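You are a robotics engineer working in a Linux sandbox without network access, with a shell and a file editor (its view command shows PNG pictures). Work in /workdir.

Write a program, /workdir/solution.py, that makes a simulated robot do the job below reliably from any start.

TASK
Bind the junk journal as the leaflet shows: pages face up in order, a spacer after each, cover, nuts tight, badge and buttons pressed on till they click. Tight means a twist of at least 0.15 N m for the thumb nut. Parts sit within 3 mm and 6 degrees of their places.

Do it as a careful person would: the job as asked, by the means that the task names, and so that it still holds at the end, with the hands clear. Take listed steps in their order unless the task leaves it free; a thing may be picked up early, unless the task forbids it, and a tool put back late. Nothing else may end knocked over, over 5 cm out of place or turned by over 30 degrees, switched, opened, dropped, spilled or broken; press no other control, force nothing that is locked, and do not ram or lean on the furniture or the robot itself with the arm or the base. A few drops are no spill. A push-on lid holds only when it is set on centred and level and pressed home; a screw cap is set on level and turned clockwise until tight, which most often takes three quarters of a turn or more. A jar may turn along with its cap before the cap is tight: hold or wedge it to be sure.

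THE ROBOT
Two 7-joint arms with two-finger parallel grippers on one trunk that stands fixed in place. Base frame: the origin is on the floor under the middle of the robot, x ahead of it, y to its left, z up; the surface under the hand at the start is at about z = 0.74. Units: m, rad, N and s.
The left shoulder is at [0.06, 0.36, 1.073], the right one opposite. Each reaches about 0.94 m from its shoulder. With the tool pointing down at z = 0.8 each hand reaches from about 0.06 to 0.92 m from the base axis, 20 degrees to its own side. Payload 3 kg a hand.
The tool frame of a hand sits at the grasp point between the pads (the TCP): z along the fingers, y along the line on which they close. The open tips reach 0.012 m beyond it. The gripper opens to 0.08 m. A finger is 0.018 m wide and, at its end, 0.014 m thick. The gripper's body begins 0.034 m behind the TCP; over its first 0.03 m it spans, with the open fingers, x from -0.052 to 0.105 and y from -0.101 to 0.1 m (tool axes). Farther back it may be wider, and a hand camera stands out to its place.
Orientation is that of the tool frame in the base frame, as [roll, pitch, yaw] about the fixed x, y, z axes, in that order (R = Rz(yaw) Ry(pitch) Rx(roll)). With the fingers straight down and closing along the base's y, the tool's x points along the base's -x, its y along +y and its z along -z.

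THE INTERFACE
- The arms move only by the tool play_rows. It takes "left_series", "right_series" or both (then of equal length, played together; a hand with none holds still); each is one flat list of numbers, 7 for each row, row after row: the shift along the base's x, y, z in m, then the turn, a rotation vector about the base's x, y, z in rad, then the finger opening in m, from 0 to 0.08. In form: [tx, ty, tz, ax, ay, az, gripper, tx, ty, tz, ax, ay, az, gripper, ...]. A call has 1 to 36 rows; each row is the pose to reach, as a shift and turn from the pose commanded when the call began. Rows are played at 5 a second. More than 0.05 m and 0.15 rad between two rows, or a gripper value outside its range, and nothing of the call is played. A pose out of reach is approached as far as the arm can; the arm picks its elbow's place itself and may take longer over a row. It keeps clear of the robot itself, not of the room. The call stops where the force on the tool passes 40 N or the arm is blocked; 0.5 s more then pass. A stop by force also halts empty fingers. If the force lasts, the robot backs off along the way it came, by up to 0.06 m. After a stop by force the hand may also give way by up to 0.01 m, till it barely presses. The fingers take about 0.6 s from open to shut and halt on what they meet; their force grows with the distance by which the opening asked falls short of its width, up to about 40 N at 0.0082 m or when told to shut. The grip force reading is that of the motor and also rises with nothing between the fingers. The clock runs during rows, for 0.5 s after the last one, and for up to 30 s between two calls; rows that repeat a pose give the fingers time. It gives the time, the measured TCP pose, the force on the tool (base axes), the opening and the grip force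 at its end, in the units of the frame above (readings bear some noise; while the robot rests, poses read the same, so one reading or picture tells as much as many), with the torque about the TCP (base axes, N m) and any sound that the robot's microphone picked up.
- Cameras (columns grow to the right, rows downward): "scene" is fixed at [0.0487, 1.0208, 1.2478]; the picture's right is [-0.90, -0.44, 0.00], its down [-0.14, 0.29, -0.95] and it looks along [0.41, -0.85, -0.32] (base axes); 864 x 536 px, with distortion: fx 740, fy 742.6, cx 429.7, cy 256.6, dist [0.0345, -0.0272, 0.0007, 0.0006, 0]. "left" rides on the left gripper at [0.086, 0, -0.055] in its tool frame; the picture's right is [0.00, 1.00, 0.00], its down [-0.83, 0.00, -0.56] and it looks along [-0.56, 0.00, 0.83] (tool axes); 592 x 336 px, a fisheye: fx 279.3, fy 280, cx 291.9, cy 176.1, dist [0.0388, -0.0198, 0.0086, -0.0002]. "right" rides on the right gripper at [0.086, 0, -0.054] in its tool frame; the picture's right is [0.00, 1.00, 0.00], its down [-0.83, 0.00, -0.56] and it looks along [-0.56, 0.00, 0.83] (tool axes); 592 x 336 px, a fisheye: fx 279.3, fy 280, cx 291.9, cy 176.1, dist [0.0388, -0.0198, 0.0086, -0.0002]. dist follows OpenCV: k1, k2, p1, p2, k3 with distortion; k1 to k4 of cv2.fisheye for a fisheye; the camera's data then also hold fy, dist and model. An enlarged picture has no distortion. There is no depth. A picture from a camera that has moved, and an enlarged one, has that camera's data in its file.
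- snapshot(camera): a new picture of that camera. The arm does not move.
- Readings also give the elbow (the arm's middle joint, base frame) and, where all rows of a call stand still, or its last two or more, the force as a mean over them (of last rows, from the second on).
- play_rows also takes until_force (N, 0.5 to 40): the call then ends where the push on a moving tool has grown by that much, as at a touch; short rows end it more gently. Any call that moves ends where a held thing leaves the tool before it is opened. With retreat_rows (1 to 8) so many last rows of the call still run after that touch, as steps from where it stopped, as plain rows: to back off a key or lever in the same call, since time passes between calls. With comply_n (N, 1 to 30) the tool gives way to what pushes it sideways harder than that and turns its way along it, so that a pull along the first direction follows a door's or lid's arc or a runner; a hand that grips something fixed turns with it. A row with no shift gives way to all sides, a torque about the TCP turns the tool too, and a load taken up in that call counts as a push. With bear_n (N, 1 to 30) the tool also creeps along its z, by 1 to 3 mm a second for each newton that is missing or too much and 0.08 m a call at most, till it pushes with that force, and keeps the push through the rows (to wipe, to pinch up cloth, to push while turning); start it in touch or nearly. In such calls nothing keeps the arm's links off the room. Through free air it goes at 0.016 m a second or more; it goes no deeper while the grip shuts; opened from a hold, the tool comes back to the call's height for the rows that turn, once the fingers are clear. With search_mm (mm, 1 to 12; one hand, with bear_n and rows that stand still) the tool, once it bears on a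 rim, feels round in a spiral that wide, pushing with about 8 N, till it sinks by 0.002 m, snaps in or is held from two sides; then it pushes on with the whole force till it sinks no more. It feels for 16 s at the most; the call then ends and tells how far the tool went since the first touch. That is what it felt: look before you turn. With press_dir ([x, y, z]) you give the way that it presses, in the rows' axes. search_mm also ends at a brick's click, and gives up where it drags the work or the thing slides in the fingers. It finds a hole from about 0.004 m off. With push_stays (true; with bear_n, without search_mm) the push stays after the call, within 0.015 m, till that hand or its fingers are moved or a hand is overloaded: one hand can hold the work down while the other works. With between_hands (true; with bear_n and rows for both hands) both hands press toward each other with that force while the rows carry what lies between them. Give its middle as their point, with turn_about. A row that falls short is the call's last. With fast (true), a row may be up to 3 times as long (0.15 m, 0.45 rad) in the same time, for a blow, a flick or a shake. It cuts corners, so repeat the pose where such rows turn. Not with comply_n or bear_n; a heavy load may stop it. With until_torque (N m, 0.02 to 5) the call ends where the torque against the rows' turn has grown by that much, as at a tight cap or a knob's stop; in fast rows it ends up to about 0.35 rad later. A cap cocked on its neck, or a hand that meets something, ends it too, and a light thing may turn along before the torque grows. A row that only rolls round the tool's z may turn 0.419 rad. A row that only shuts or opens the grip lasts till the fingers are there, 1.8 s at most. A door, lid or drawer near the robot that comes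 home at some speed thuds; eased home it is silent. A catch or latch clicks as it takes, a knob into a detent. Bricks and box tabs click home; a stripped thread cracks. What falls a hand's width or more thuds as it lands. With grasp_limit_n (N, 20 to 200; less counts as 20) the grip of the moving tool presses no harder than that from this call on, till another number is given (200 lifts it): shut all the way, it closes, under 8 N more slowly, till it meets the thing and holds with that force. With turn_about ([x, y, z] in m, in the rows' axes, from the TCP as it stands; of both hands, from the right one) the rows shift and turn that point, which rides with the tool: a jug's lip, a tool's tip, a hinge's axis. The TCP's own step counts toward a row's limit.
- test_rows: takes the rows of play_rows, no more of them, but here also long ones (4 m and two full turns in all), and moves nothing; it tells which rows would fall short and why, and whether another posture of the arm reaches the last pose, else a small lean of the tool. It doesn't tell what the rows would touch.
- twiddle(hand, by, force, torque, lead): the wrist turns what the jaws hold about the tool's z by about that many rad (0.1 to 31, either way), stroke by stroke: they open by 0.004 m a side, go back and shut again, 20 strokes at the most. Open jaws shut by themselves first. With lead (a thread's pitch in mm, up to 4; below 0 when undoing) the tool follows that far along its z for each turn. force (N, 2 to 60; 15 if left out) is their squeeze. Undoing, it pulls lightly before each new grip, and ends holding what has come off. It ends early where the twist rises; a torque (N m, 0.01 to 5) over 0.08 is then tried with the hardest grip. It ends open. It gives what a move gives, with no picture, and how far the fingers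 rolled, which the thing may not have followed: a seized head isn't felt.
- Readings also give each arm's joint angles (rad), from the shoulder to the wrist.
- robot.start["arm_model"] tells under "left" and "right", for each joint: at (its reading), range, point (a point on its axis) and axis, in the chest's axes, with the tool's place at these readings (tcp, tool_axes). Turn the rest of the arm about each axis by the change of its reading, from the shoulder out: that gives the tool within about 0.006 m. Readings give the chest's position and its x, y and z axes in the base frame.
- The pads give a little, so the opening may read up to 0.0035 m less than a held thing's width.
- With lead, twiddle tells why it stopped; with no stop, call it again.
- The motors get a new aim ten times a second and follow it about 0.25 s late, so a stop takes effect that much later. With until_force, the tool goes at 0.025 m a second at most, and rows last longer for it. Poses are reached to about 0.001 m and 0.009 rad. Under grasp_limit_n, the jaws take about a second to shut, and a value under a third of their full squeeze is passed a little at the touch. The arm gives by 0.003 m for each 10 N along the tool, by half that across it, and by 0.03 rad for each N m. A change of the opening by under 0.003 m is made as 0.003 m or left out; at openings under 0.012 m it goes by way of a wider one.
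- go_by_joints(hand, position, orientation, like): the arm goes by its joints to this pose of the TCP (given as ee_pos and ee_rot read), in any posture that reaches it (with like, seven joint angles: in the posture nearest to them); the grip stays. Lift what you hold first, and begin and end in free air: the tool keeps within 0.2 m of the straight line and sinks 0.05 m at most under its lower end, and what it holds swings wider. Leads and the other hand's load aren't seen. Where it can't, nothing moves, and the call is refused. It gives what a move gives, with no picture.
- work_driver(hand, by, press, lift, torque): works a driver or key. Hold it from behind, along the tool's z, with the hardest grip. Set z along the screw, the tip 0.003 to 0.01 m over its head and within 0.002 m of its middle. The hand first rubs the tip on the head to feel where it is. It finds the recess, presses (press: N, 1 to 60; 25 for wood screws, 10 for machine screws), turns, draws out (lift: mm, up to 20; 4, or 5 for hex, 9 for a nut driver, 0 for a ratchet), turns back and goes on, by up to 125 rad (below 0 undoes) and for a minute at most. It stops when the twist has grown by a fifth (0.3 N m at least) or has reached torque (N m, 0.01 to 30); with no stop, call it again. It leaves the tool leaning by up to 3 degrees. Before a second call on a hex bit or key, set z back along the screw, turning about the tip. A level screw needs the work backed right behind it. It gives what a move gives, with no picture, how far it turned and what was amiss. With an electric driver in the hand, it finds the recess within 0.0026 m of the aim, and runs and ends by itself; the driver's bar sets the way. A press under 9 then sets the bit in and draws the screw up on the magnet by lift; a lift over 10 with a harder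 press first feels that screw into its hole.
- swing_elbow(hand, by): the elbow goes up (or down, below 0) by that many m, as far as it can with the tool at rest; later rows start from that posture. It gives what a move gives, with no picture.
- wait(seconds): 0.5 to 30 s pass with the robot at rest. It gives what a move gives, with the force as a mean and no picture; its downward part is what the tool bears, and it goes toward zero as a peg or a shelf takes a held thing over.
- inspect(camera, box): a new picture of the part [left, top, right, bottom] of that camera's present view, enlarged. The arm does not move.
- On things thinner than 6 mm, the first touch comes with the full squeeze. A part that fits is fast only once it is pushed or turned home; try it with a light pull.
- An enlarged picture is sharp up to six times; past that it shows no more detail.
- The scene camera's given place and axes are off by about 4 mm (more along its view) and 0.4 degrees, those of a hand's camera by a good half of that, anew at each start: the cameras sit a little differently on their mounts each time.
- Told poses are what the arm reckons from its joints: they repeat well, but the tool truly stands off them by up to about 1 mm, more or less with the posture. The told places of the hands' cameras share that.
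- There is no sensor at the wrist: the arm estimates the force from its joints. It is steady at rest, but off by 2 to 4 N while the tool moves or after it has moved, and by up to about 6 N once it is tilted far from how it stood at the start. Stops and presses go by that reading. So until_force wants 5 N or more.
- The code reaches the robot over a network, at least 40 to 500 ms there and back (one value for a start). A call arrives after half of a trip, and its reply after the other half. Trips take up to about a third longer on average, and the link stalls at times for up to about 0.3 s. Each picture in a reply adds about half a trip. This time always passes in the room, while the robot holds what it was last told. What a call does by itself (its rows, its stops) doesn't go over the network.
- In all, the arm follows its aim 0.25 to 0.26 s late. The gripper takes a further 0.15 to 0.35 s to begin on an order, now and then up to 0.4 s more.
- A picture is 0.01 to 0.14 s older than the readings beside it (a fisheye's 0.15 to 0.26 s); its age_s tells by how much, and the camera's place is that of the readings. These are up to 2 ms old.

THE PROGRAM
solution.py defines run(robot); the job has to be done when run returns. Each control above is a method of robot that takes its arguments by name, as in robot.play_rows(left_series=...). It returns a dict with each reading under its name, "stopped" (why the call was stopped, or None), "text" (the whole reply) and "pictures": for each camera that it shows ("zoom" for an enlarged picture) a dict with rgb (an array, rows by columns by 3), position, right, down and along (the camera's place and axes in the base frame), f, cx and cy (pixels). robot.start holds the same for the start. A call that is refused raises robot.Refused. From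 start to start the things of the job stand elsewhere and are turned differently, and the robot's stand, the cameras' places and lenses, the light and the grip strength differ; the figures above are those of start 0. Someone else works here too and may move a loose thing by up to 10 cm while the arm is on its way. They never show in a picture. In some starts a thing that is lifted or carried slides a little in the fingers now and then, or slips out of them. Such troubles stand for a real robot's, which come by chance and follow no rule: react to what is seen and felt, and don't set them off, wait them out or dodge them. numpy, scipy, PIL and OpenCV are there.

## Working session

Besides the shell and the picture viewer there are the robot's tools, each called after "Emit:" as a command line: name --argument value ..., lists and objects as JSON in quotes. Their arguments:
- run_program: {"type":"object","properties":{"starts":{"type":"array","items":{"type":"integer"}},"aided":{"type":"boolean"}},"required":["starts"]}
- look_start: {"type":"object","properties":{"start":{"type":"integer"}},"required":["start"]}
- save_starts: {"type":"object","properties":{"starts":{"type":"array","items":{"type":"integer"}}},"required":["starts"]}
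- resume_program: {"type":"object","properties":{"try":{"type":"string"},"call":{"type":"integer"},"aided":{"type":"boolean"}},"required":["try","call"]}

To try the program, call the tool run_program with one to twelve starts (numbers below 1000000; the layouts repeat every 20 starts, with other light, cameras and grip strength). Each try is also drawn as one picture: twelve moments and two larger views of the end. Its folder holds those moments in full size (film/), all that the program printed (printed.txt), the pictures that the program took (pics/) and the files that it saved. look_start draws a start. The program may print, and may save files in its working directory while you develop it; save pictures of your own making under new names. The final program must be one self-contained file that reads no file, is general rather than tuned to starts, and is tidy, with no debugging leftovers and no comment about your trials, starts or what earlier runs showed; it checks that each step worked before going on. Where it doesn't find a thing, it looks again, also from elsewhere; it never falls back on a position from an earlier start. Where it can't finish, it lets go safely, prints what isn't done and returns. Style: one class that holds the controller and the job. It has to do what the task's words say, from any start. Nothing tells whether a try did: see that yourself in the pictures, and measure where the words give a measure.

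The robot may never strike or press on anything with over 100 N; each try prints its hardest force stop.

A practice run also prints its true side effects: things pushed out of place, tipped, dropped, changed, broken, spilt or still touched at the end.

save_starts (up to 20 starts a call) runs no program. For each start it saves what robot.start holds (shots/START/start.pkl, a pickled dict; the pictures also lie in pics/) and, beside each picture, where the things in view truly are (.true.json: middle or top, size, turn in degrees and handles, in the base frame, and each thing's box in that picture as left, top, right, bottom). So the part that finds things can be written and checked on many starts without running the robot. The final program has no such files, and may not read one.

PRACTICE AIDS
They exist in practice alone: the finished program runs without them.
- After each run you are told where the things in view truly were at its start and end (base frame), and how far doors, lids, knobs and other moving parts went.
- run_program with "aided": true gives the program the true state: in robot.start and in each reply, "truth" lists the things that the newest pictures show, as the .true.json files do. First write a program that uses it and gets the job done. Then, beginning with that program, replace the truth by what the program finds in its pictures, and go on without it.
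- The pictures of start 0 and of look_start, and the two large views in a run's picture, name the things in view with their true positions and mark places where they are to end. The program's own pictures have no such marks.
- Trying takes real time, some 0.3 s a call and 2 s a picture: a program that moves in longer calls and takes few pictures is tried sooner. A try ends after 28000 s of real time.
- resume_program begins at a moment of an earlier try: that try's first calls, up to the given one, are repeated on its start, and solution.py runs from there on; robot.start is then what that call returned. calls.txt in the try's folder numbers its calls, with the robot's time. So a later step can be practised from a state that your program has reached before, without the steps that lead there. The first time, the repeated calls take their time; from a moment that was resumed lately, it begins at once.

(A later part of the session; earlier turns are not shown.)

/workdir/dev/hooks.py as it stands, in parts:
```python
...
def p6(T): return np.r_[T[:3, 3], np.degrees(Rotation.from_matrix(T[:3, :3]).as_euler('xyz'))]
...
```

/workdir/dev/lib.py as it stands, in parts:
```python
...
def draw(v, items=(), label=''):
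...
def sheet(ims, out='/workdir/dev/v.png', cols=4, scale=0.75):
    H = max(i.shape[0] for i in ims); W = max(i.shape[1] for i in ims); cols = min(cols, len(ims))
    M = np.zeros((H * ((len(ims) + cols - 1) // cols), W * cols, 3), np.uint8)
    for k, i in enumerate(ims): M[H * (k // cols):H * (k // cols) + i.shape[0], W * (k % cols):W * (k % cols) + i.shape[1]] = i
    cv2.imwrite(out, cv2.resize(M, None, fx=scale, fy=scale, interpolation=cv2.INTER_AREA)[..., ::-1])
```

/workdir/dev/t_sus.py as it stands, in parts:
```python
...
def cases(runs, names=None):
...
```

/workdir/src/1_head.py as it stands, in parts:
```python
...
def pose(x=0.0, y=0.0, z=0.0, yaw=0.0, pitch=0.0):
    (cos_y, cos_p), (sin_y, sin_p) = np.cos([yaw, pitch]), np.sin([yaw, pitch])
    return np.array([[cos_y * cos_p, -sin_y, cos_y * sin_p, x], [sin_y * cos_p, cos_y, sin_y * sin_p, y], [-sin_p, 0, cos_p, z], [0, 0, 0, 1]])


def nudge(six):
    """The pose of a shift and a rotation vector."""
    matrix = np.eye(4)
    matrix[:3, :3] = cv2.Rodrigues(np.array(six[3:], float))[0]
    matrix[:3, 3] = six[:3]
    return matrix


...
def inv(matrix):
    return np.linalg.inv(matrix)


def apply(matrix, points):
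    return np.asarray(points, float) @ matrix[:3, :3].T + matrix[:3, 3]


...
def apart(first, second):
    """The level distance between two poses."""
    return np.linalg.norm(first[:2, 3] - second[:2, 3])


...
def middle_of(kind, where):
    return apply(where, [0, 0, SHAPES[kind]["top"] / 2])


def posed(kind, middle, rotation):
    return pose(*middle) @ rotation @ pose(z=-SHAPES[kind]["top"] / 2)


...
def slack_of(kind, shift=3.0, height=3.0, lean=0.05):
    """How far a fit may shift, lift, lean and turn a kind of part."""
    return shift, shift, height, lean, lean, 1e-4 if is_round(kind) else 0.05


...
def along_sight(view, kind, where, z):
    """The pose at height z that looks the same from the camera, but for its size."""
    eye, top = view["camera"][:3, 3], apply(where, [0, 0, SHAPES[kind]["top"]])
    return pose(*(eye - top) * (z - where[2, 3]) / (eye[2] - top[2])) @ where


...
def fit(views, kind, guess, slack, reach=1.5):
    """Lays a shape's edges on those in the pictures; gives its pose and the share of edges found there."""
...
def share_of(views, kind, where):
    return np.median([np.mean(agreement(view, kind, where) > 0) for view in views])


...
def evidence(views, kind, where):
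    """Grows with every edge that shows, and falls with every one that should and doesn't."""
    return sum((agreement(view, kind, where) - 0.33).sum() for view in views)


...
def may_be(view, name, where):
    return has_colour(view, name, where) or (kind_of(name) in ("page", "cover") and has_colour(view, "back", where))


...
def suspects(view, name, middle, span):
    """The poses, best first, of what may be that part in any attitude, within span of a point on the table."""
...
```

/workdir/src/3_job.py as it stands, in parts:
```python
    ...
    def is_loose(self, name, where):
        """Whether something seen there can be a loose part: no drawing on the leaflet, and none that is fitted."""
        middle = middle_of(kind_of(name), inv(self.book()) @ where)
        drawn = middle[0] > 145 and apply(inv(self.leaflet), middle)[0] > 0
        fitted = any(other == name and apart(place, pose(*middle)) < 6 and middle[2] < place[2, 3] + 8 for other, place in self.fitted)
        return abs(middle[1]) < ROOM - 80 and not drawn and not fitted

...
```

```bash
cd /workdir; cat > dev/t_sp.py <<'EOF'
exec(open('/workdir/dev/t_sus.py').read().split("if __name__")[0])
ims=[]
for run,name,v,b,spot,c,t in cases(['020_start400'],['spacer']):
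    if v['n']!=52: continue
    print(b.fitted[-1][0], apply(inv(b.jig),spot))
    S=[(e,w) for e,w in suspects(v,name,np.r_[spot[:2],b.table],50) if b.is_loose(name,w)]; kept=[]
    for e,w in S:
        if all(apart(along_sight(v,name,w,o[2,3]),o)>7 for _,o in kept): kept.append((e,w))
    for e,w in kept[:8]: print(round(e),round(share_of([v],name,w),2),apply(inv(b.jig),middle_of(name,w)).round(),p6(w)[3:].round())
    w=posed('spacer',c,pose(yaw=np.radians(t['yaw']+90))@nudge([0,0,0,np.pi/2,0,0])); w,s=fit([v],name,w,slack_of(name,4,3,.1),reach=2); print('true',evidence([v],name,w),s,may_be(v,name,w),p6(inv(b.jig)@w))
    ims=[draw(v)[100:480,150:450],draw(v,[(name,w)])[100:480,150:450],draw(v,[(name,x) for _,x in kept[:3]])[100:480,150:450]]
sheet(ims,cols=3,scale=1.6)
EOF
python3 dev/t_sp.py
```

```text
Traceback (most recent call last):
  File "/workdir/dev/t_sp.py", line 1, in <module>
    exec(open('/workdir/dev/t_sus.py').read().split("if __name__")[0])
    ~~~~^^^^^^^^^^^^^^^^^^^^^^^^^^^^^^^^^^^^^^^^^^^^^^^^^^^^^^^^^^^^^^
  File "<string>", line 1
    exec(open('/workdir/dev/t_off.py').read().split("
                                                    ^
SyntaxError: unterminated string literal (detected at line 1)
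```

View /workdir/dev/v.png

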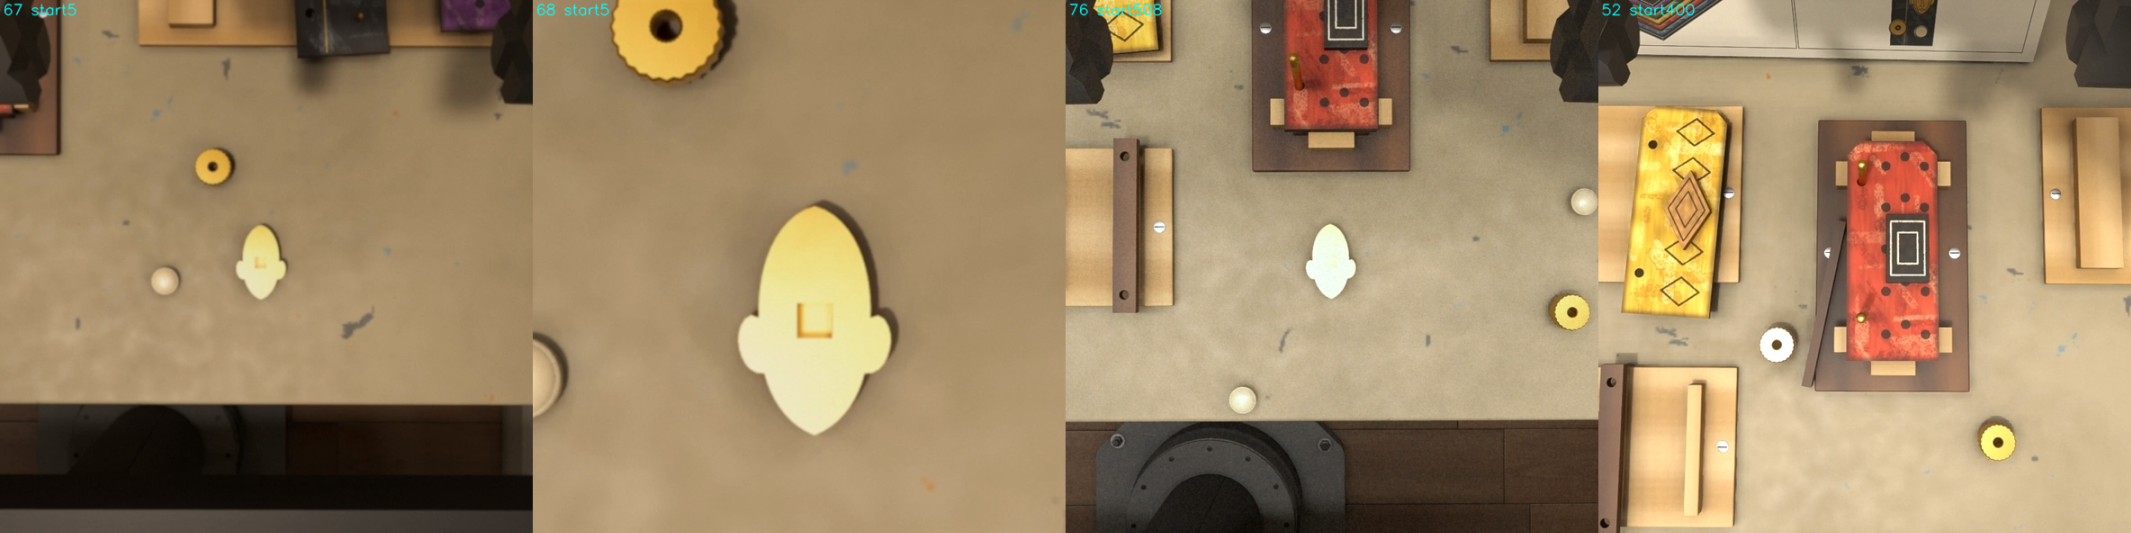

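```bash
cd /workdir; sed -i '1s/.*/__name__="x"; exec(open("\/workdir\/dev\/t_sus.py").read())/' dev/t_sp.py; python3 dev/t_sp.py
```

```text
red [-0.08 18.04  0.4 ]
14 0.57 [ 13. -19.  33.] [-7. 17. -2.]
13 0.51 [  6. -25. 107.] [-5. 13. -2.]
11 0.53 [  8.  33. 110.] [ 2. 19.  2.]
7 0.51 [ 32. -27.  94.] [ 5.  7. -1.]
6 0.47 [  2. -26.   5.] [-87.  -3.   0.]
6 0.52 [-11. -22.   1.] [ 3. -2.  0.]
6 0.55 [-33.  38.   5.] [-87.  -0. 169.]
6 0.57 [-39.  39.   6.] [ 89.  -0. 169.]
true -8.498413 0.21428571428571427 True [-33.06  44.68  11.9   89.5   -0.07  16.42]
```

```bash
cd /workdir && ls -la . src dev old && wc -l src/*.py && cat dev/build.sh && cat src/1_head.py
```

```text
.:
total 128
drwxr-xr-x 10 agent agent  4096 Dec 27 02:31 .
drwxr-xr-x 22 root  root   4096 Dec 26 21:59 ..
drwxr-xr-x  2 agent agent  4096 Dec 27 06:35 __pycache__
drwxr-xr-x  2 agent agent  4096 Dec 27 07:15 dev
drwxr-xr-x  6 agent agent  4096 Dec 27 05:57 old
drwxr-xr-x  2 agent agent  4096 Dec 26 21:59 pics
drwxr-xr-x 75 agent agent  4096 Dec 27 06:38 runs
drwxr-xr-x 22 agent agent  4096 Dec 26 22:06 shots
-rw-r--r--  1 agent agent 89321 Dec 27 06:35 solution.py
drwxr-xr-x  2 agent agent  4096 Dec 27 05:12 src
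drwxr-xr-x  3 agent agent  4096 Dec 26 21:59 start0

dev:
total 31444
drwxr-xr-x  2 agent agent    4096 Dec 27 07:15 .
drwxr-xr-x 10 agent agent    4096 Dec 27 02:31 ..
-rw-r--r--  1 agent agent   29190 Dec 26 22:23 ba.pkl
-rw-r--r--  1 agent agent    4758 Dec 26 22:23 ba.py
-rw-r--r--  1 agent agent    2485 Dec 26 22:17 base.py
-rwxr-xr-x  1 agent agent     183 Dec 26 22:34 build.sh
-rw-r--r--  1 agent agent     702 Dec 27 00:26 col.py
-rw-r--r--  1 agent agent  355441 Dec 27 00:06 det.pkl
-rw-r--r--  1 agent agent    2585 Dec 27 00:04 det.py
-rw-r--r--  1 agent agent    4226 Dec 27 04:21 dropper.py
-rw-r--r--  1 agent agent   11290 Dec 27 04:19 e1.py
-rw-r--r--  1 agent agent   12222 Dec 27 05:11 e2.py
-rw-r--r--  1 agent agent    9122 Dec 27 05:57 e3.py
-rw-r--r--  1 agent agent    4369 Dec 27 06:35 e4.py
-rw-r--r--  1 agent agent     332 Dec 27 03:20 ed.py
-rw-r--r--  1 agent agent    6361 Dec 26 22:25 geo.py
-rw-r--r--  1 agent agent    3183 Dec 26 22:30 geo2.py
-rw-r--r--  1 agent agent    1475 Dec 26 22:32 geo3.py
-rw-r--r--  1 agent agent     375 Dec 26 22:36 geo4.py
-rw-r--r--  1 agent agent    1807 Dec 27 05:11 hooks.py
-rw-r--r--  1 agent agent    1185 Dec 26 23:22 layouts.py
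-rw-r--r--  1 agent agent    1702 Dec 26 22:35 lib.py
-rwxr-xr-x  1 agent agent     216 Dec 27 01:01 log.sh
-rw-r--r--  1 agent agent    2085 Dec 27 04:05 lost.py
-rw-r--r--  1 agent agent 3220181 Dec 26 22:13 m_left_0.png
-rw-r--r--  1 agent agent 2105185 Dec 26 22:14 m_left_12.png
-rw-r--r--  1 agent agent 3235204 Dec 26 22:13 m_right_0.png
-rw-r--r--  1 agent agent 2169405 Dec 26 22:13 m_right_12.png
-rw-r--r--  1 agent agent 3686927 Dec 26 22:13 m_scene_0.png
-rw-r--r--  1 agent agent 3750140 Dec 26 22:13 m_scene_12.png
-rw-r--r--  1 agent agent 1123938 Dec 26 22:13 m_scene_18.png
-rw-r--r--  1 agent agent 3854865 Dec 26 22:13 m_scene_6.png
-rw-r--r--  1 agent agent     855 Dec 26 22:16 mont.py
-rw-r--r--  1 agent agent    2033 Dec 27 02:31 names.py
-rw-r--r--  1 agent agent  298877 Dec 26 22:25 o_blue.png
-rw-r--r--  1 agent agent  274486 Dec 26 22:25 o_front.png
-rw-r--r--  1 agent agent  301487 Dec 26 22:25 o_green.png
-rw-r--r--  1 agent agent  291009 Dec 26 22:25 o_purple.png
-rw-r--r--  1 agent agent  289225 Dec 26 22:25 o_red.png
-rw-r--r--  1 agent agent  292201 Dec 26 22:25 o_yellow.png
-rw-r--r--  1 agent agent    1104 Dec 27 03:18 re_pin.py
-rwxr-xr-x  1 agent agent     681 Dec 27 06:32 rlog.sh
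-rw-r--r--  1 agent agent     864 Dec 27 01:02 seat.py
-rw-r--r--  1 agent agent     679 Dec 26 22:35 show.py
-rw-r--r--  1 agent agent     641 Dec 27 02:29 t1.py
-rw-r--r--  1 agent agent     382 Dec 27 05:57 t_cg.py
-rw-r--r--  1 agent agent    1308 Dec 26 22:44 t_common.py
-rw-r--r--  1 agent agent     149 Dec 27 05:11 t_drop.py
-rw-r--r--  1 agent agent    1272 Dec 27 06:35 t_flip.py
-rw-r--r--  1 agent agent    1498 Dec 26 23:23 t_grip.py
-rw-r--r--  1 agent agent     763 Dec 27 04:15 t_leaf.py
-rw-r--r--  1 agent agent    3228 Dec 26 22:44 t_nut.py
-rw-r--r--  1 agent agent    1236 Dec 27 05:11 t_off.py
-rw-r--r--  1 agent agent    3618 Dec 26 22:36 t_phys.py
-rw-r--r--  1 agent agent    3826 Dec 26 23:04 t_press.py
-rw-r--r--  1 agent agent    2043 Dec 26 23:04 t_press0.py
-rw-r--r--  1 agent agent    1208 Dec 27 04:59 t_res.py
-rw-r--r--  1 agent agent      73 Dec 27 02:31 t_short.py
-rw-r--r--  1 agent agent     914 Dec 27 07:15 t_sp.py
-rw-r--r--  1 agent agent     564 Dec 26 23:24 t_survey.py
-rw-r--r--  1 agent agent    1895 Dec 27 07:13 t_sus.py
-rw-r--r--  1 agent agent    1192 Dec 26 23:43 t_x.py
-rw-r--r--  1 agent agent     303 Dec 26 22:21 topng.py
-rw-r--r--  1 agent agent 1074380 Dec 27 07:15 v.png
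-rw-r--r--  1 agent agent  986563 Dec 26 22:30 v2.png
-rw-r--r--  1 agent agent 1404960 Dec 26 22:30 v3.png
-rw-r--r--  1 agent agent 1586260 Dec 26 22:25 v4.png
-rw-r--r--  1 agent agent 1586238 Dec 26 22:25 v6.png

old:
total 24
drwxr-xr-x  6 agent agent 4096 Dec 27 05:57 .
drwxr-xr-x 10 agent agent 4096 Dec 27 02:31 ..
drwxr-xr-x  2 agent agent 4096 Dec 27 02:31 src_016
drwxr-xr-x  2 agent agent 4096 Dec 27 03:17 src_018
drwxr-xr-x  2 agent agent 4096 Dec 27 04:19 src_019b
drwxr-xr-x  2 agent agent 4096 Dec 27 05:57 src_022

src:
total 92
drwxr-xr-x  2 agent agent  4096 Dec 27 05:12 .
drwxr-xr-x 10 agent agent  4096 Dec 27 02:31 ..
-rw-r--r--  1 agent agent 35059 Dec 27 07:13 1_head.py
-rw-r--r--  1 agent agent 15011 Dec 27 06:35 2_ctrl.py
-rw-r--r--  1 agent agent 32006 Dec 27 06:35 3_job.py
  693 src/1_head.py
  292 src/2_ctrl.py
  554 src/3_job.py
 1539 total
#!/bin/bash
# build.sh [test tail]: development build; with no argument, the job with hooks
cd /workdir; cat src/*.py dev/hooks.py $1 > solution.py; python3 -m py_compile solution.py
"""Binds the junk journal: pages and spacers, cover, thumb nuts, badge and buttons.

Lengths are in mm, angles in rad; a pose is a 4 x 4 matrix. A part's frame lies in the middle of
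its underside, with x toward its top end (the cut corners of a page, the crown of the mask).
"""
import collections
import contextlib
import itertools

import cv2
import numpy as np
from scipy.spatial.transform import Rotation

PAGE_ORDER = ("blue", "red", "yellow", "green", "purple")
# The range of hue (degrees), of saturation and of brightness (0 to 1) of each part's upper face.
COLOURS = {"blue": (165, 260, 0.15, 1, 0, 1), "red": (-15, 19, 0.5, 1, 0, 1), "yellow": (32, 62, 0.5, 1, 0.4, 1),
           "green": (68, 160, 0.25, 1, 0, 1), "purple": (265, 343, 0.2, 1, 0, 1), "cover": (0, 360, 0, 0.35, 0, 0.55),
           "spacer": (5, 40, 0.15, 0.8, 0, 1), "badge": (25, 60, 0.4, 1, 0, 1), "nut": (0, 360, 0, 1, 0, 1),
           "button": (0, 360, 0, 0.5, 0.3, 1), "back": (20, 45, 0.3, 0.7, 0.25, 1)}
TWIST = 0.3                       # N m on a nut: twice what counts as tight, as the arm feels it only roughly,
TWIST_PER_GRIP = 0.008            # but no more than this for each N of grip, or the pads slip
TABLE_GUESS = 740.0
TIP = 12.0                        # the fingertips, beyond the tool's frame
SAFE = 96.0                       # height over the table at which the empty hand clears the posts
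LOW = 40.0                        # height at which a carried part clears the racks
FOLDED = 305.0                    # how near the wrist may come to the shoulder
ROOM = 570.0                      # how far to the side of the jig the gripper may go
BLOCK_TOP, BACK_TOP, POST_TOP, POST_RADIUS = 19.3, 20.0, 76.0, 2.5
SPINE = 19.0
POSTS = ((42.0, SPINE), (-42.0, SPINE))
BADGE_STUD = (0.0, -9.0)
BUTTON_STUDS = ((47.0, -11.0), (-47.0, -11.0))
# The length and width of the raised piece that each page has where the cover has the badge's stud.
ORNAMENTS = {"blue": (29, 29), "red": (42, 26), "yellow": (52, 26), "green": (29, 29), "purple": (42, 26), "cover": (5.7, 5.7)}
SHOULDER = {"left": np.array([60.0, 360.0, 1073.0]), "right": np.array([60.0, -360.0, 1073.0])}
SIDE = {"left": 1.0, "right": -1.0}
OTHER = {"left": "right", "right": "left"}
SIDEWAYS = (0.0, 0.3, 0.0, 2.4, 1.5, 1.5, -1.2)     # the joints of an arm whose hand points at the other
DOWN = np.diag([-1.0, 1.0, -1.0, 1.0])
# The undersides of the gripper's body, its rear box, its camera and its wrist: x from, x to, half width, z.
GRIPPER = ((-22, 22, 94, -34), (-24, 24, 102, -42), (-54, -24, 45, -44), (74, 111, 15, -50), (-50, 50, 100, -105),
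           (-55, 55, 55, -160))
BODY = np.array([(x, y, z) for low, high, half, z in GRIPPER
                 for x in np.linspace(low, high, 8) for y in np.linspace(-half, half, half // 3 + 1)])
FINGER = np.array([(x, y * (14.5 + 0.25 * up), TIP - up) for x in (-9, -3, 3, 9) for y in (0, 0.5, 1) for up in range(0, 46, 5)])


# ---------------------------------------------------------------- poses

def pose(x=0.0, y=0.0, z=0.0, yaw=0.0, pitch=0.0):
    (cos_y, cos_p), (sin_y, sin_p) = np.cos([yaw, pitch]), np.sin([yaw, pitch])
    return np.array([[cos_y * cos_p, -sin_y, cos_y * sin_p, x], [sin_y * cos_p, cos_y, sin_y * sin_p, y], [-sin_p, 0, cos_p, z], [0, 0, 0, 1]])


def nudge(six):
    """The pose of a shift and a rotation vector."""
    matrix = np.eye(4)
    matrix[:3, :3] = cv2.Rodrigues(np.array(six[3:], float))[0]
    matrix[:3, 3] = six[:3]
    return matrix


def six_of(matrix):
    return np.r_[matrix[:3, 3], Rotation.from_matrix(matrix[:3, :3]).as_rotvec()]


def inv(matrix):
    return np.linalg.inv(matrix)


def apply(matrix, points):
    return np.asarray(points, float) @ matrix[:3, :3].T + matrix[:3, 3]


def yaw_of(matrix):
    return np.arctan2(matrix[1, 0], matrix[0, 0])


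def lean_of(matrix):
    return np.arccos(np.clip(abs(matrix[2, 2]), 0.0, 1.0))


def levelled(matrix):
    return pose(*matrix[:3, 3], yaw_of(matrix))


def at_height(matrix, z):
    return pose(z=z - matrix[2, 3]) @ matrix


def wrap(angle, middle=0.0, period=2 * np.pi):
    return (angle - middle + period / 2) % period - period / 2 + middle


def apart(first, second):
    """The level distance between two poses."""
    return np.linalg.norm(first[:2, 3] - second[:2, 3])


def heading(hand, tool):
    """The tool's yaw, unwrapped to the range through which that wrist turns."""
    return wrap(yaw_of(tool @ DOWN), -1.4 * SIDE[hand])


def wrist_of(hand, tool):
    """The way from the shoulder to the wrist."""
    return tool[:3, 3] - 207 * tool[:3, 2] - SHOULDER[hand]


def in_reach(hand, tool):
    wrist = wrist_of(hand, tool)
    roll = SIDE[hand] * (heading(hand, tool) - np.arctan2(wrist[1], wrist[0]))
    return FOLDED < np.linalg.norm(wrist) < 795 and -3.3 < roll < 1.75


def unfolded(hand, tool):
    """The pose, pushed away from the shoulder if the arm would fold up there."""
    wrist = wrist_of(hand, tool)
    least = np.sqrt(max(FOLDED ** 2 - wrist[2] ** 2, 0))
    return pose(*wrist[:2] * max(0, least / np.linalg.norm(wrist[:2]) - 1)) @ tool


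OVERLOOK = pose(z=POST_TOP + 18) @ DOWN     # the tool, in the jig's frame, when its camera checks the book


# ---------------------------------------------------------------- shapes
# Edges are rows of twelve numbers: a point, the edge's direction there, and two normals, of which
# one has to be turned to the camera for the edge to show.

def rim(corners, z, step, face=1, wall=False):
    """Edge samples round an anticlockwise polygon: a face that is turned up (1) or down (-1), and may have a wall."""
    corners = np.array(corners, float)
    rows = []
    for a, b in zip(corners, np.roll(corners, -1, axis=0)):
        length = np.linalg.norm(b - a)
        along = (b - a) / length
        count = max(1, round(length / step))
        for i in range(count):
            other = (along[1], -along[0], 0) if wall and len(rows) % 2 else (0, 0, face)
            rows.append((*(a + (b - a) * (i + 0.5) / count), z, *along, 0, 0, 0, face, *other))
    return np.array(rows)


def box(x, y, half_x, half_y):
    return [(x - half_x, y - half_y), (x + half_x, y - half_y), (x + half_x, y + half_y), (x - half_x, y + half_y)]


def circle(x, y, radius, count):
    turn = np.arange(count) * 2 * np.pi / count
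    return np.c_[x + radius * np.cos(turn), y + radius * np.sin(turn)]


def ring(x, y, radius, z, count, face=1, wall=False):
    return rim(circle(x, y, radius / np.cos(np.pi / count), count), z, np.inf, face, wall)


def slab(corners, height, step, holes=(), count=20):
    return np.vstack([edges for z, face in ((height, 1), (0.0, -1))
                      for edges in [rim(corners, z, step, face, wall=True)] + [ring(x, y, 2.92, z, count, face) for x, y in holes]])


def sight_axes(eye, middle):
    """The direction from a point to eye, the level one across it, and the one that looks up."""
    sight = (eye - middle) / np.linalg.norm(eye - middle)
    across = np.cross([0, 0, 1], sight + 1e-6)
    across /= np.linalg.norm(across)
    return sight, across, np.cross(sight, across)


def flanks(eye, top, radius, length):
    """The two sides of an upright cylinder, as seen from eye, unless that is nearly along it."""
    sight, across, up = sight_axes(eye, np.array(top))
    return [(*(top + side * radius * across - [0, 0, drop]), 0, 0, 1, *sight, *sight)
            for drop in np.arange(0.5, length, 1 / max(up[2], 0.1)) for side in (-1, 1) if up[2] > 0.3]


def post_edges(eye):
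    """The outline of the two round-tipped posts, as seen from eye."""
    rows = []
    for x, y in POSTS:
        ball = np.array([x, y, POST_TOP - POST_RADIUS])
        sight, across, up = sight_axes(eye, ball)
        rows += flanks(eye, ball, POST_RADIUS, 10)
        for turn in np.linspace(0.2, np.pi - 0.2, 8):
            out = np.cos(turn) * across + np.sin(turn) * up
            rows.append((*(ball + POST_RADIUS * out), *np.cross(sight, out), *sight, *sight))
    return rows


def nut_edges(eye):
    return flanks(eye, [0, 0, 11.5], 11.1, 8)


def button_edges(eye):
    """A button's sides, its upper rim where the dome doesn't hide it, and the dome where that stands out."""
    middle, axes = np.array([0, 0, 5.0]), np.array([7.7, 7.7, 4.0])
    sight, across, up = sight_axes(eye, middle)
    points, ray = (BUTTON_RIM[:, :3] - middle) / axes, sight / axes / np.linalg.norm(sight / axes)
    hidden = (points @ ray < 0) & (np.linalg.norm(np.cross(points, ray), axis=1) < 1) & (sight[2] > 0)
    rows = list(BUTTON_RIM[~hidden]) + flanks(eye, middle, 8.5, 5)
    for turn in np.linspace(0.1, np.pi - 0.1, 20):
        out = np.cos(turn) * across + np.sin(turn) * up
        point = axes ** 2 * out / np.linalg.norm(axes * out)
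        if point @ out > 8.5 * np.linalg.norm(out[:2]):
            rows.append((*(middle + point), *np.cross(sight, out), *sight, *sight))
    return rows


BUTTON_RIM = ring(0, 0, 8.5, 5.0, 48, wall=True)
SHEET = [(-68, -28), (59, -28), (68, -19), (68, 19), (59, 28), (-68, 28)]
STRIP = box(0, 0, 53, 7)
PLATE = box(0, 0, 90, 50)
HALF_MASK = [(22.4, 2.2), (21.5, 3.8), (20.2, 5.4), (18.6, 6.8), (16.6, 8.1), (14.8, 8.9), (12.7, 9.8), (8.9, 10.7), (4.2, 11.3),
             (0.6, 11.3), (0.7, 13.3), (0.2, 14.3), (-1.3, 15.1), (-3.4, 15.5), (-5.8, 15.4), (-7.3, 14.8), (-8.7, 14.1), (-9.9, 13.1),
             (-10.6, 11.9), (-10.9, 10.1), (-13.5, 9.3), (-15.9, 8.2), (-17.6, 7.2), (-19.4, 5.8), (-21.5, 3.3), (-22.4, 1.9)]
MASK = [(23.2, 0)] + HALF_MASK + [(-23.2, 0)] + [(x, -y) for x, y in HALF_MASK[::-1]]
BLOCKS = [(x, y, 7.95, 4.2) for x in (-56, 50) for y in (-32.7, 32.7)] + [(x, 0, 4.65, 13.9) for x in (-73.2, 73.2)]

# outline, top: the upper face; edges: all sharp edges; rounded: gives the outline of round features;
< truncated lines 329-533 >
...1, 1):
        for corners in (((-10, half - 0.3, -6), (10, half + 15.5, 13)), ((-12, half + 7, -38), (12, half + 26, -5)),
                        ((-24, -1, -90), (24, 104, -35))):
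            steps = [(np.multiply(corner, (1, side, 1)) - eye) / rays for corner in corners]
            enter, leave = np.minimum(*steps).max(axis=-1), np.maximum(*steps).min(axis=-1)
            clear &= (enter > leave) | (enter > 0.99) | (leave < 0)
    return clear


def plan_view(view, plane, half, grain):
    """The picture as drawn on a square of a pose's x-y plane: the colours, and where they are seen."""
    steps = grain * np.arange(-round(half / grain), round(half / grain) + 1)
    points = apply(plane, np.stack(np.meshgrid(steps, steps, [0.0], indexing="ij"), axis=-1)[:, :, 0])
    spread = grain * view["fx"] / np.linalg.norm(plane[:3, 3] - view["camera"][:3, 3])
    image = cv2.GaussianBlur(view["image"], (0, 0), 0.35 * spread) if spread > 1.5 else view["image"]
    seen = cv2.resize(in_sight(view, points[::3, ::3]).astype(np.uint8), points.shape[:2], interpolation=cv2.INTER_NEAREST)
    return sample(image, project(view, apply(inv(view["camera"]), points))), seen > 0


def edge_maps(colours, seen):
    """How clear an edge runs through each cell of a plan view, for each of twelve directions."""
    logs = cv2.GaussianBlur(np.log(colours + 15), (0, 0), 0.7)
    by_x, by_y = np.gradient(logs, axis=(0, 1))
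    xx, xy, yy = (np.einsum("ijk,ijk->ij", a, b) for a, b in ((by_x, by_x), (by_x, by_y), (by_y, by_y)))
    slopes = [np.sqrt(abs(xx * cos ** 2 + 2 * xy * cos * sin + yy * sin ** 2)) for cos, sin in circle(0, 0, 1, 24)[:12].tolist()]
    clear = [np.maximum(slopes[index - 6] - slopes[index], 0) for index in range(12)]
    return [np.where(seen, value / (value + 0.05), np.float32(0.25)) for value in clear]


def stencil(kind, where, eye, walls):
    """A shape's edges, cast from eye onto the x-y plane: their places, and which of twelve directions they have."""
    edges = edges_of(kind, apply(inv(where), eye))
    edges = edges[walls | ((edges[:, 8] > 0) & (abs(edges[:, 5]) < 0.9))]
    ends = apply(where, [edges[:, :3], edges[:, :3] + 0.1 * edges[:, 3:6]])
    start, end = eye[:2] + (ends[..., :2] - eye[:2]) * eye[2] / (eye[2] - ends[..., 2:])
    return start, np.round(np.arctan2(*(end - start).T[::-1]) * 12 / np.pi).astype(int) % 12


def matches(view, kind, guesses, span, grain, walls=False):
    """Yields, best first, how well and at which pose a shape's edges show, within span of one of the guesses."""
    plane, half = pose(*apply(guesses[0], [0, 0, SHAPES[kind]["top"]])), round(span / grain)
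    eye = view["camera"][:3, 3] - plane[:3, 3]
    stencils = [stencil(kind, pose(*-plane[:3, 3]) @ guess, eye, walls) for guess in guesses]
    maps = edge_maps(*plan_view(view, plane, max(abs(places).max() for places, _ in stencils) + span + 2 * grain, grain))
    peaks = []
    for guess, (places, directions) in zip(guesses, stencils):
        scores = np.zeros((2 * half + 1, 2 * half + 1), np.float32)
        corners = np.round(places / grain).astype(int) + len(maps[0]) // 2 - half
        for (i, j), direction in zip(corners.tolist(), directions):
            scores += maps[direction][i:i + len(scores), j:j + len(scores)]
        cells = np.argwhere(scores == cv2.dilate(scores, np.ones((5, 5), np.uint8)))
        cells = cells[np.argsort(-scores[tuple(cells.T)])[:12]]
        peaks += [(float(scores[i, j]) / len(places), i - half, j - half, guess) for i, j in cells]
    for score, i, j, guess in sorted(peaks, key=lambda peak: -peak[0]):
        step = grain * (1 - (guess[2, 3] - guesses[0][2, 3]) / eye[2])
        yield score, pose(step * i, step * j) @ guess


def distinct(found, count, gap, lever=0.0):
    """The first matches that differ by more than gap; a turn counts as the way it makes at the end of lever."""
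    kept = []
    for score, where in itertools.islice(found, 400):
        if all(np.hypot(apart(where, other), lever * np.linalg.norm((where - other)[:3, :2])) > gap for _, other in kept):
            kept.append((score, where))
            if len(kept) == count:
                break
    return kept


def turned(where, degrees):
    return [where @ pose(yaw=yaw) for yaw in np.radians(degrees)]


def along_sight(view, kind, where, z):
    """The pose at height z that looks the same from the camera, but for its size."""
    eye, top = view["camera"][:3, 3], apply(where, [0, 0, SHAPES[kind]["top"]])
    return pose(*(eye - top) * (z - where[2, 3]) / (eye[2] - top[2])) @ where


def trace(view, kind, where, reach):
    """Looks across each edge that should show, as far as reach, for the edge in the picture.

    Gives the model's points, the pixels found, the directions looked along, the pixels to a mm,
    and the edges' contrast (zero where there is none).
    """
    edges = edges_of(kind, apply(inv(where), view["camera"][:3, 3]))
    edges = edges[in_sight(view, apply(where, edges[:, :3]))]
    if len(edges) < 12:
        return None
    to_camera = inv(view["camera"]) @ where
    points = apply(to_camera, edges[:, :3])
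    pixels = project(view, points)
    along = project(view, apply(to_camera, edges[:, :3] + 0.1 * edges[:, 3:6])) - pixels
    along /= np.linalg.norm(along, axis=1, keepdims=True)
    across = along[:, ::-1] * [-1, 1]
    scale = view["fx"] / np.linalg.norm(points, axis=1)
    width = np.maximum(reach * scale, 1.0)[:, None]
    count = int(4 * width.max()) + 6
    offsets = 0.5 * np.arange(-count, count + 1)
    line = pixels[:, None] + offsets[:, None] * across[:, None]
    stride = np.clip(0.15 * scale, 0.7, 2.0)[:, None, None] * along[:, None]
    profile = sum(sample(view["image"], line + i * stride) for i in range(-2, 3)) / 5
    slope = np.linalg.norm(profile[:, 4:] - profile[:, :-4], axis=2)
    contrast = (slope / (profile[:, 2:-2].mean(axis=2) + 40))[:, 1:-1]
    before, middle, after, offsets = slope[:, :-2], slope[:, 1:-1], slope[:, 2:], offsets[3:-3]
    merit = (middle >= before) * (middle > after) * (contrast > 0.035) * contrast / (contrast + 0.15)
    merit = merit * np.exp(-0.5 * (offsets / width) ** 2) * (abs(offsets) < 2 * width + 1)
    peak = np.arange(len(edges)), merit.argmax(axis=1)
    bend = np.minimum(before[peak] - 2 * middle[peak] + after[peak], -1e-6)
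    found = offsets[peak[1]] + np.clip(0.25 * (before[peak] - after[peak]) / bend, -0.5, 0.5)
    return edges[:, :3], pixels + found[:, None] * across, across, scale, contrast[peak] * (merit[peak] > 0)


def solve(misfit, start, slack, tolerance):
    """Robust least squares; slack is how far each unknown is expected to stray from zero."""
    values, slack = np.array(start, float), np.array(slack, float)
    for _ in range(4):
        errors, weights = misfit(values)
        slopes = np.array([(misfit(values + step)[0] - errors) / 1e-3 for step in np.diag(1e-3 * slack)]).T
        weights = weights / (1 + (errors / tolerance) ** 2) / tolerance ** 2
        normal = slopes.T @ (weights[:, None] * slopes) + np.eye(len(values))
        values -= slack * np.linalg.solve(normal, slopes.T @ (weights * errors) + values / slack)
    return values


def edge_errors(view, where, traced):
    """The distances in mm between traced edges and those of the model, and their weights."""
    points, found, across, scale, contrast = traced
    pixels = project(view, apply(inv(view["camera"]) @ where, points))
    return ((pixels - found) * across).sum(axis=1) / scale, contrast / (contrast + 0.1)


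def fit(views, kind, guess, slack, reach=1.5):
    """Lays a shape's edges on those in the pictures; gives its pose and the share of edges found there."""
    values = np.zeros(6)
    for width in np.geomspace(reach, 0.25, 6):
        traces = [(view, trace(view, kind, guess @ nudge(values), width)) for view in views]
        traces = [(view, traced) for view, traced in traces if traced]
        if not traces:
            return guess, 0.0

        def misfit(trial):
            where = guess @ nudge(trial)
            return np.hstack([edge_errors(view, where, traced) for view, traced in traces])

        values = solve(misfit, values, slack, 0.5 * width)
    where = guess @ nudge(values)
    return where, share_of(views, kind, where)


def agreement(view, kind, where):
    """For each edge that should show, how clearly it does: 0 to 1."""
    traced = trace(view, kind, where, 0.25)
    if traced is None:
        return np.zeros(1)
    errors, weights = edge_errors(view, where, traced)
    return weights * (abs(errors) < np.maximum(0.45 if kind == "nut" else 0.27, 0.9 / traced[3]))


def share_of(views, kind, where):
    return np.median([np.mean(agreement(view, kind, where) > 0) for view in views])


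def clearness(view, kind, where):
    return agreement(view, kind, where).mean()


def evidence(views, kind, where):
    """Grows with every edge that shows, and falls with every one that should and doesn't."""
    return sum((agreement(view, kind, where) - 0.33).sum() for view in views)


def locate(view, kind, guesses, span, slack):
    """The clearest of the fits that begin at the best matches near the guesses."""
    starts = distinct(matches(view, kind, guesses, span, 0.5, walls=True), 6, 1.5, 20)
    fits = [fit([view], kind, start, slack, reach=1.0) for _, start in starts]
    return max(fits, key=lambda found: clearness(view, kind, found[0]))


def has_colour(view, name, where):
    """Whether the upper face of what lies there has the colour of that part."""
    shape = SHAPES[kind_of(name)]
    points = apply(where, [(part * x, part * y, shape["top"]) for part in (0.6, 0.7, 0.85)
                           for x, y in rim(shape["outline"], 0, 4)[:, :2]])
    seen = in_sight(view, points)
    if seen.mean() < 0.3:
        return False
    colours = sample(view["image"], project(view, apply(inv(view["camera"]), points[seen]))[None])
    hue, saturation, brightness = cv2.cvtColor(np.median(colours, axis=1)[None] / 255, cv2.COLOR_RGB2HSV)[0, 0]
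    lows, highs = np.reshape(COLOURS[name], (3, 2)).T
    values = np.array([lows[0] + (hue - lows[0]) % 360, saturation, min(brightness, 1)])
    glares = name == "badge" and brightness > 0.9
    return glares or bool(((lows <= values) & (values <= highs)).all())


def may_be(view, name, where):
    return has_colour(view, name, where) or (kind_of(name) in ("page", "cover") and has_colour(view, "back", where))


def sightings(view, kind, middle, span):
    """The scores and poses, best first, of what has the outline of a kind of part, within span of a point on the table."""
    shape = SHAPES[kind]
    rough = [found for z in ((3.0, 14.0) if is_long(kind) else (0.0,)) for found in distinct(matches(
        view, kind, turned(pose(z=z) @ pose(*middle), shape["turns"]), span, shape["grain"]), 12, 10)]
    fine = {"badge": range(0, 360, 3), "spacer": range(-3, 4), "nut": [0], "button": [0]}.get(kind, [*range(-3, 4), *range(177, 184)])
    found = []
    for score, where in distinct(sorted(rough, key=lambda item: -item[0]), 24, 10):
        if score > 0.42:
            guesses = [guess for z in ((0, 5, 9.5, 14) if is_long(kind) else (0,))
                       for guess in turned(along_sight(view, kind, where, middle[2] + z), fine)]
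            found.append(next(matches(view, kind, guesses, 4, 0.6)))
    return sorted([item for item in found if item[0] > shape["least"]], key=lambda item: -item[0])


def suspects(view, name, middle, span):
    """The poses, best first, of what may be that part in any attitude, within span of a point on the table."""
    kind = kind_of(name)
    found = []
    for tilts in {"spacer": ([0], [90]), "badge": ([0], [40, 75])}.get(
            kind, ([0, 25], [40, 52], [65, 78]) if is_long(kind) else ([0, 180], [30, 60, 90, 120, 150])):
        rotations = attitudes(kind, [0] if is_round(kind) else range(0, 180, 3) if is_long(kind) else range(0, 360, 8), tilts)
        for z in (6, 22, 45, 68) if is_long(kind) else (8, 62):
            guesses = [posed(kind, middle + [0, 0, z], rotation) for rotation in rotations]
            rough = matches(view, kind, guesses, span, max(SHAPES[kind]["grain"], 1.0), walls=kind not in ("page", "cover"))
            found += [where for _, where in distinct(rough, 10, 8) if may_be(view, name, where)]
    fits = [fit([view], kind, where, slack_of(kind, 4, 10, 0.15), reach=2.0)[0] for where in found]
    return sorted([(evidence([view], kind, where), where) for where in fits], key=lambda item: -item[0])


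def examine(view, kind, rough, table):
    """The fits, best first, of a part in any attitude and at any height on the sight line to a rough pose."""
    yaws = [0] if is_round(kind) else np.degrees(yaw_of(rough)) + np.add.outer((0, 180), (0, -1.5, 1.5) if is_long(kind) else (0, -6, 6)).ravel()
    rotations = attitudes(kind, yaws, range(0, 181, 12 if is_long(kind) else 15 if is_round(kind) else 22))
    eye, middle = view["camera"][:3, 3], middle_of(kind, rough)
    middles = [eye + (middle - eye) * (eye[2] - table - z) / (eye[2] - middle[2]) for z in (5, 15, 30, 48, 68)]
    guesses = [posed(kind, point, rotation) for point in middles for rotation in rotations]
    starts = distinct(matches(view, kind, guesses, 7, 0.9 if is_long(kind) else 0.5, walls=True), 16, 4, 15)
    fits = [fit([view], kind, start, slack_of(kind, 4, 10, 0.15), reach=2.5 if is_long(kind) else 1.2)[0] for _, start in starts]
    return sorted(fits, key=lambda where: -evidence([view], kind, where))


def triangulate(views, kind, poses):
    """The poses that fit all the pictures, starting from poses that fit the first."""
    for where in poses:
        guesses = [along_sight(views[0], kind, where, where[2, 3] + rise) for rise in sorted(range(-16, 17, 2), key=abs)]
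        _, start = next(matches(views[1], kind, guesses, 1.2, 0.6, walls=True))
        yield fit(views, kind, start, slack_of(kind, 3, 3, 0.15), reach=1.5)[0]


def clutter_map(view, plane, half):
    """How clear an edge lies at each mm of a square of the plane: the borders of things show, soft shadows don't."""
    return np.clip(4 * np.max(edge_maps(*plan_view(view, plane, half, 1.0)), axis=0) - 2, 0, 1)


def clutter_round(view, kind, where, plane):
    """The clutter within 100 mm of a plane's origin, without the part that lies there."""
    eye, points = apply(inv(plane), view["camera"][:3, 3]), points_of(kind, inv(plane) @ where)
    shadow = np.vstack([points, eye + (points - eye) * eye[2] / (eye[2] - points[:, 2:])])[:, 1::-1]
    own = cv2.fillConvexPoly(np.zeros((201, 201), np.uint8), cv2.convexHull(np.round(shadow + 100).astype(np.int32)), 1)
    clutter = clutter_map(view, plane, 100) * (cv2.distanceTransform(1 - own, cv2.DIST_L2, 3) > 3.5)
    return cv2.GaussianBlur(clutter, (0, 0), 2.0)


class Slipped(Exception):
    """The part has left the fingers."""


class Unfinished(Exception):
    """A step could not be done."""
```

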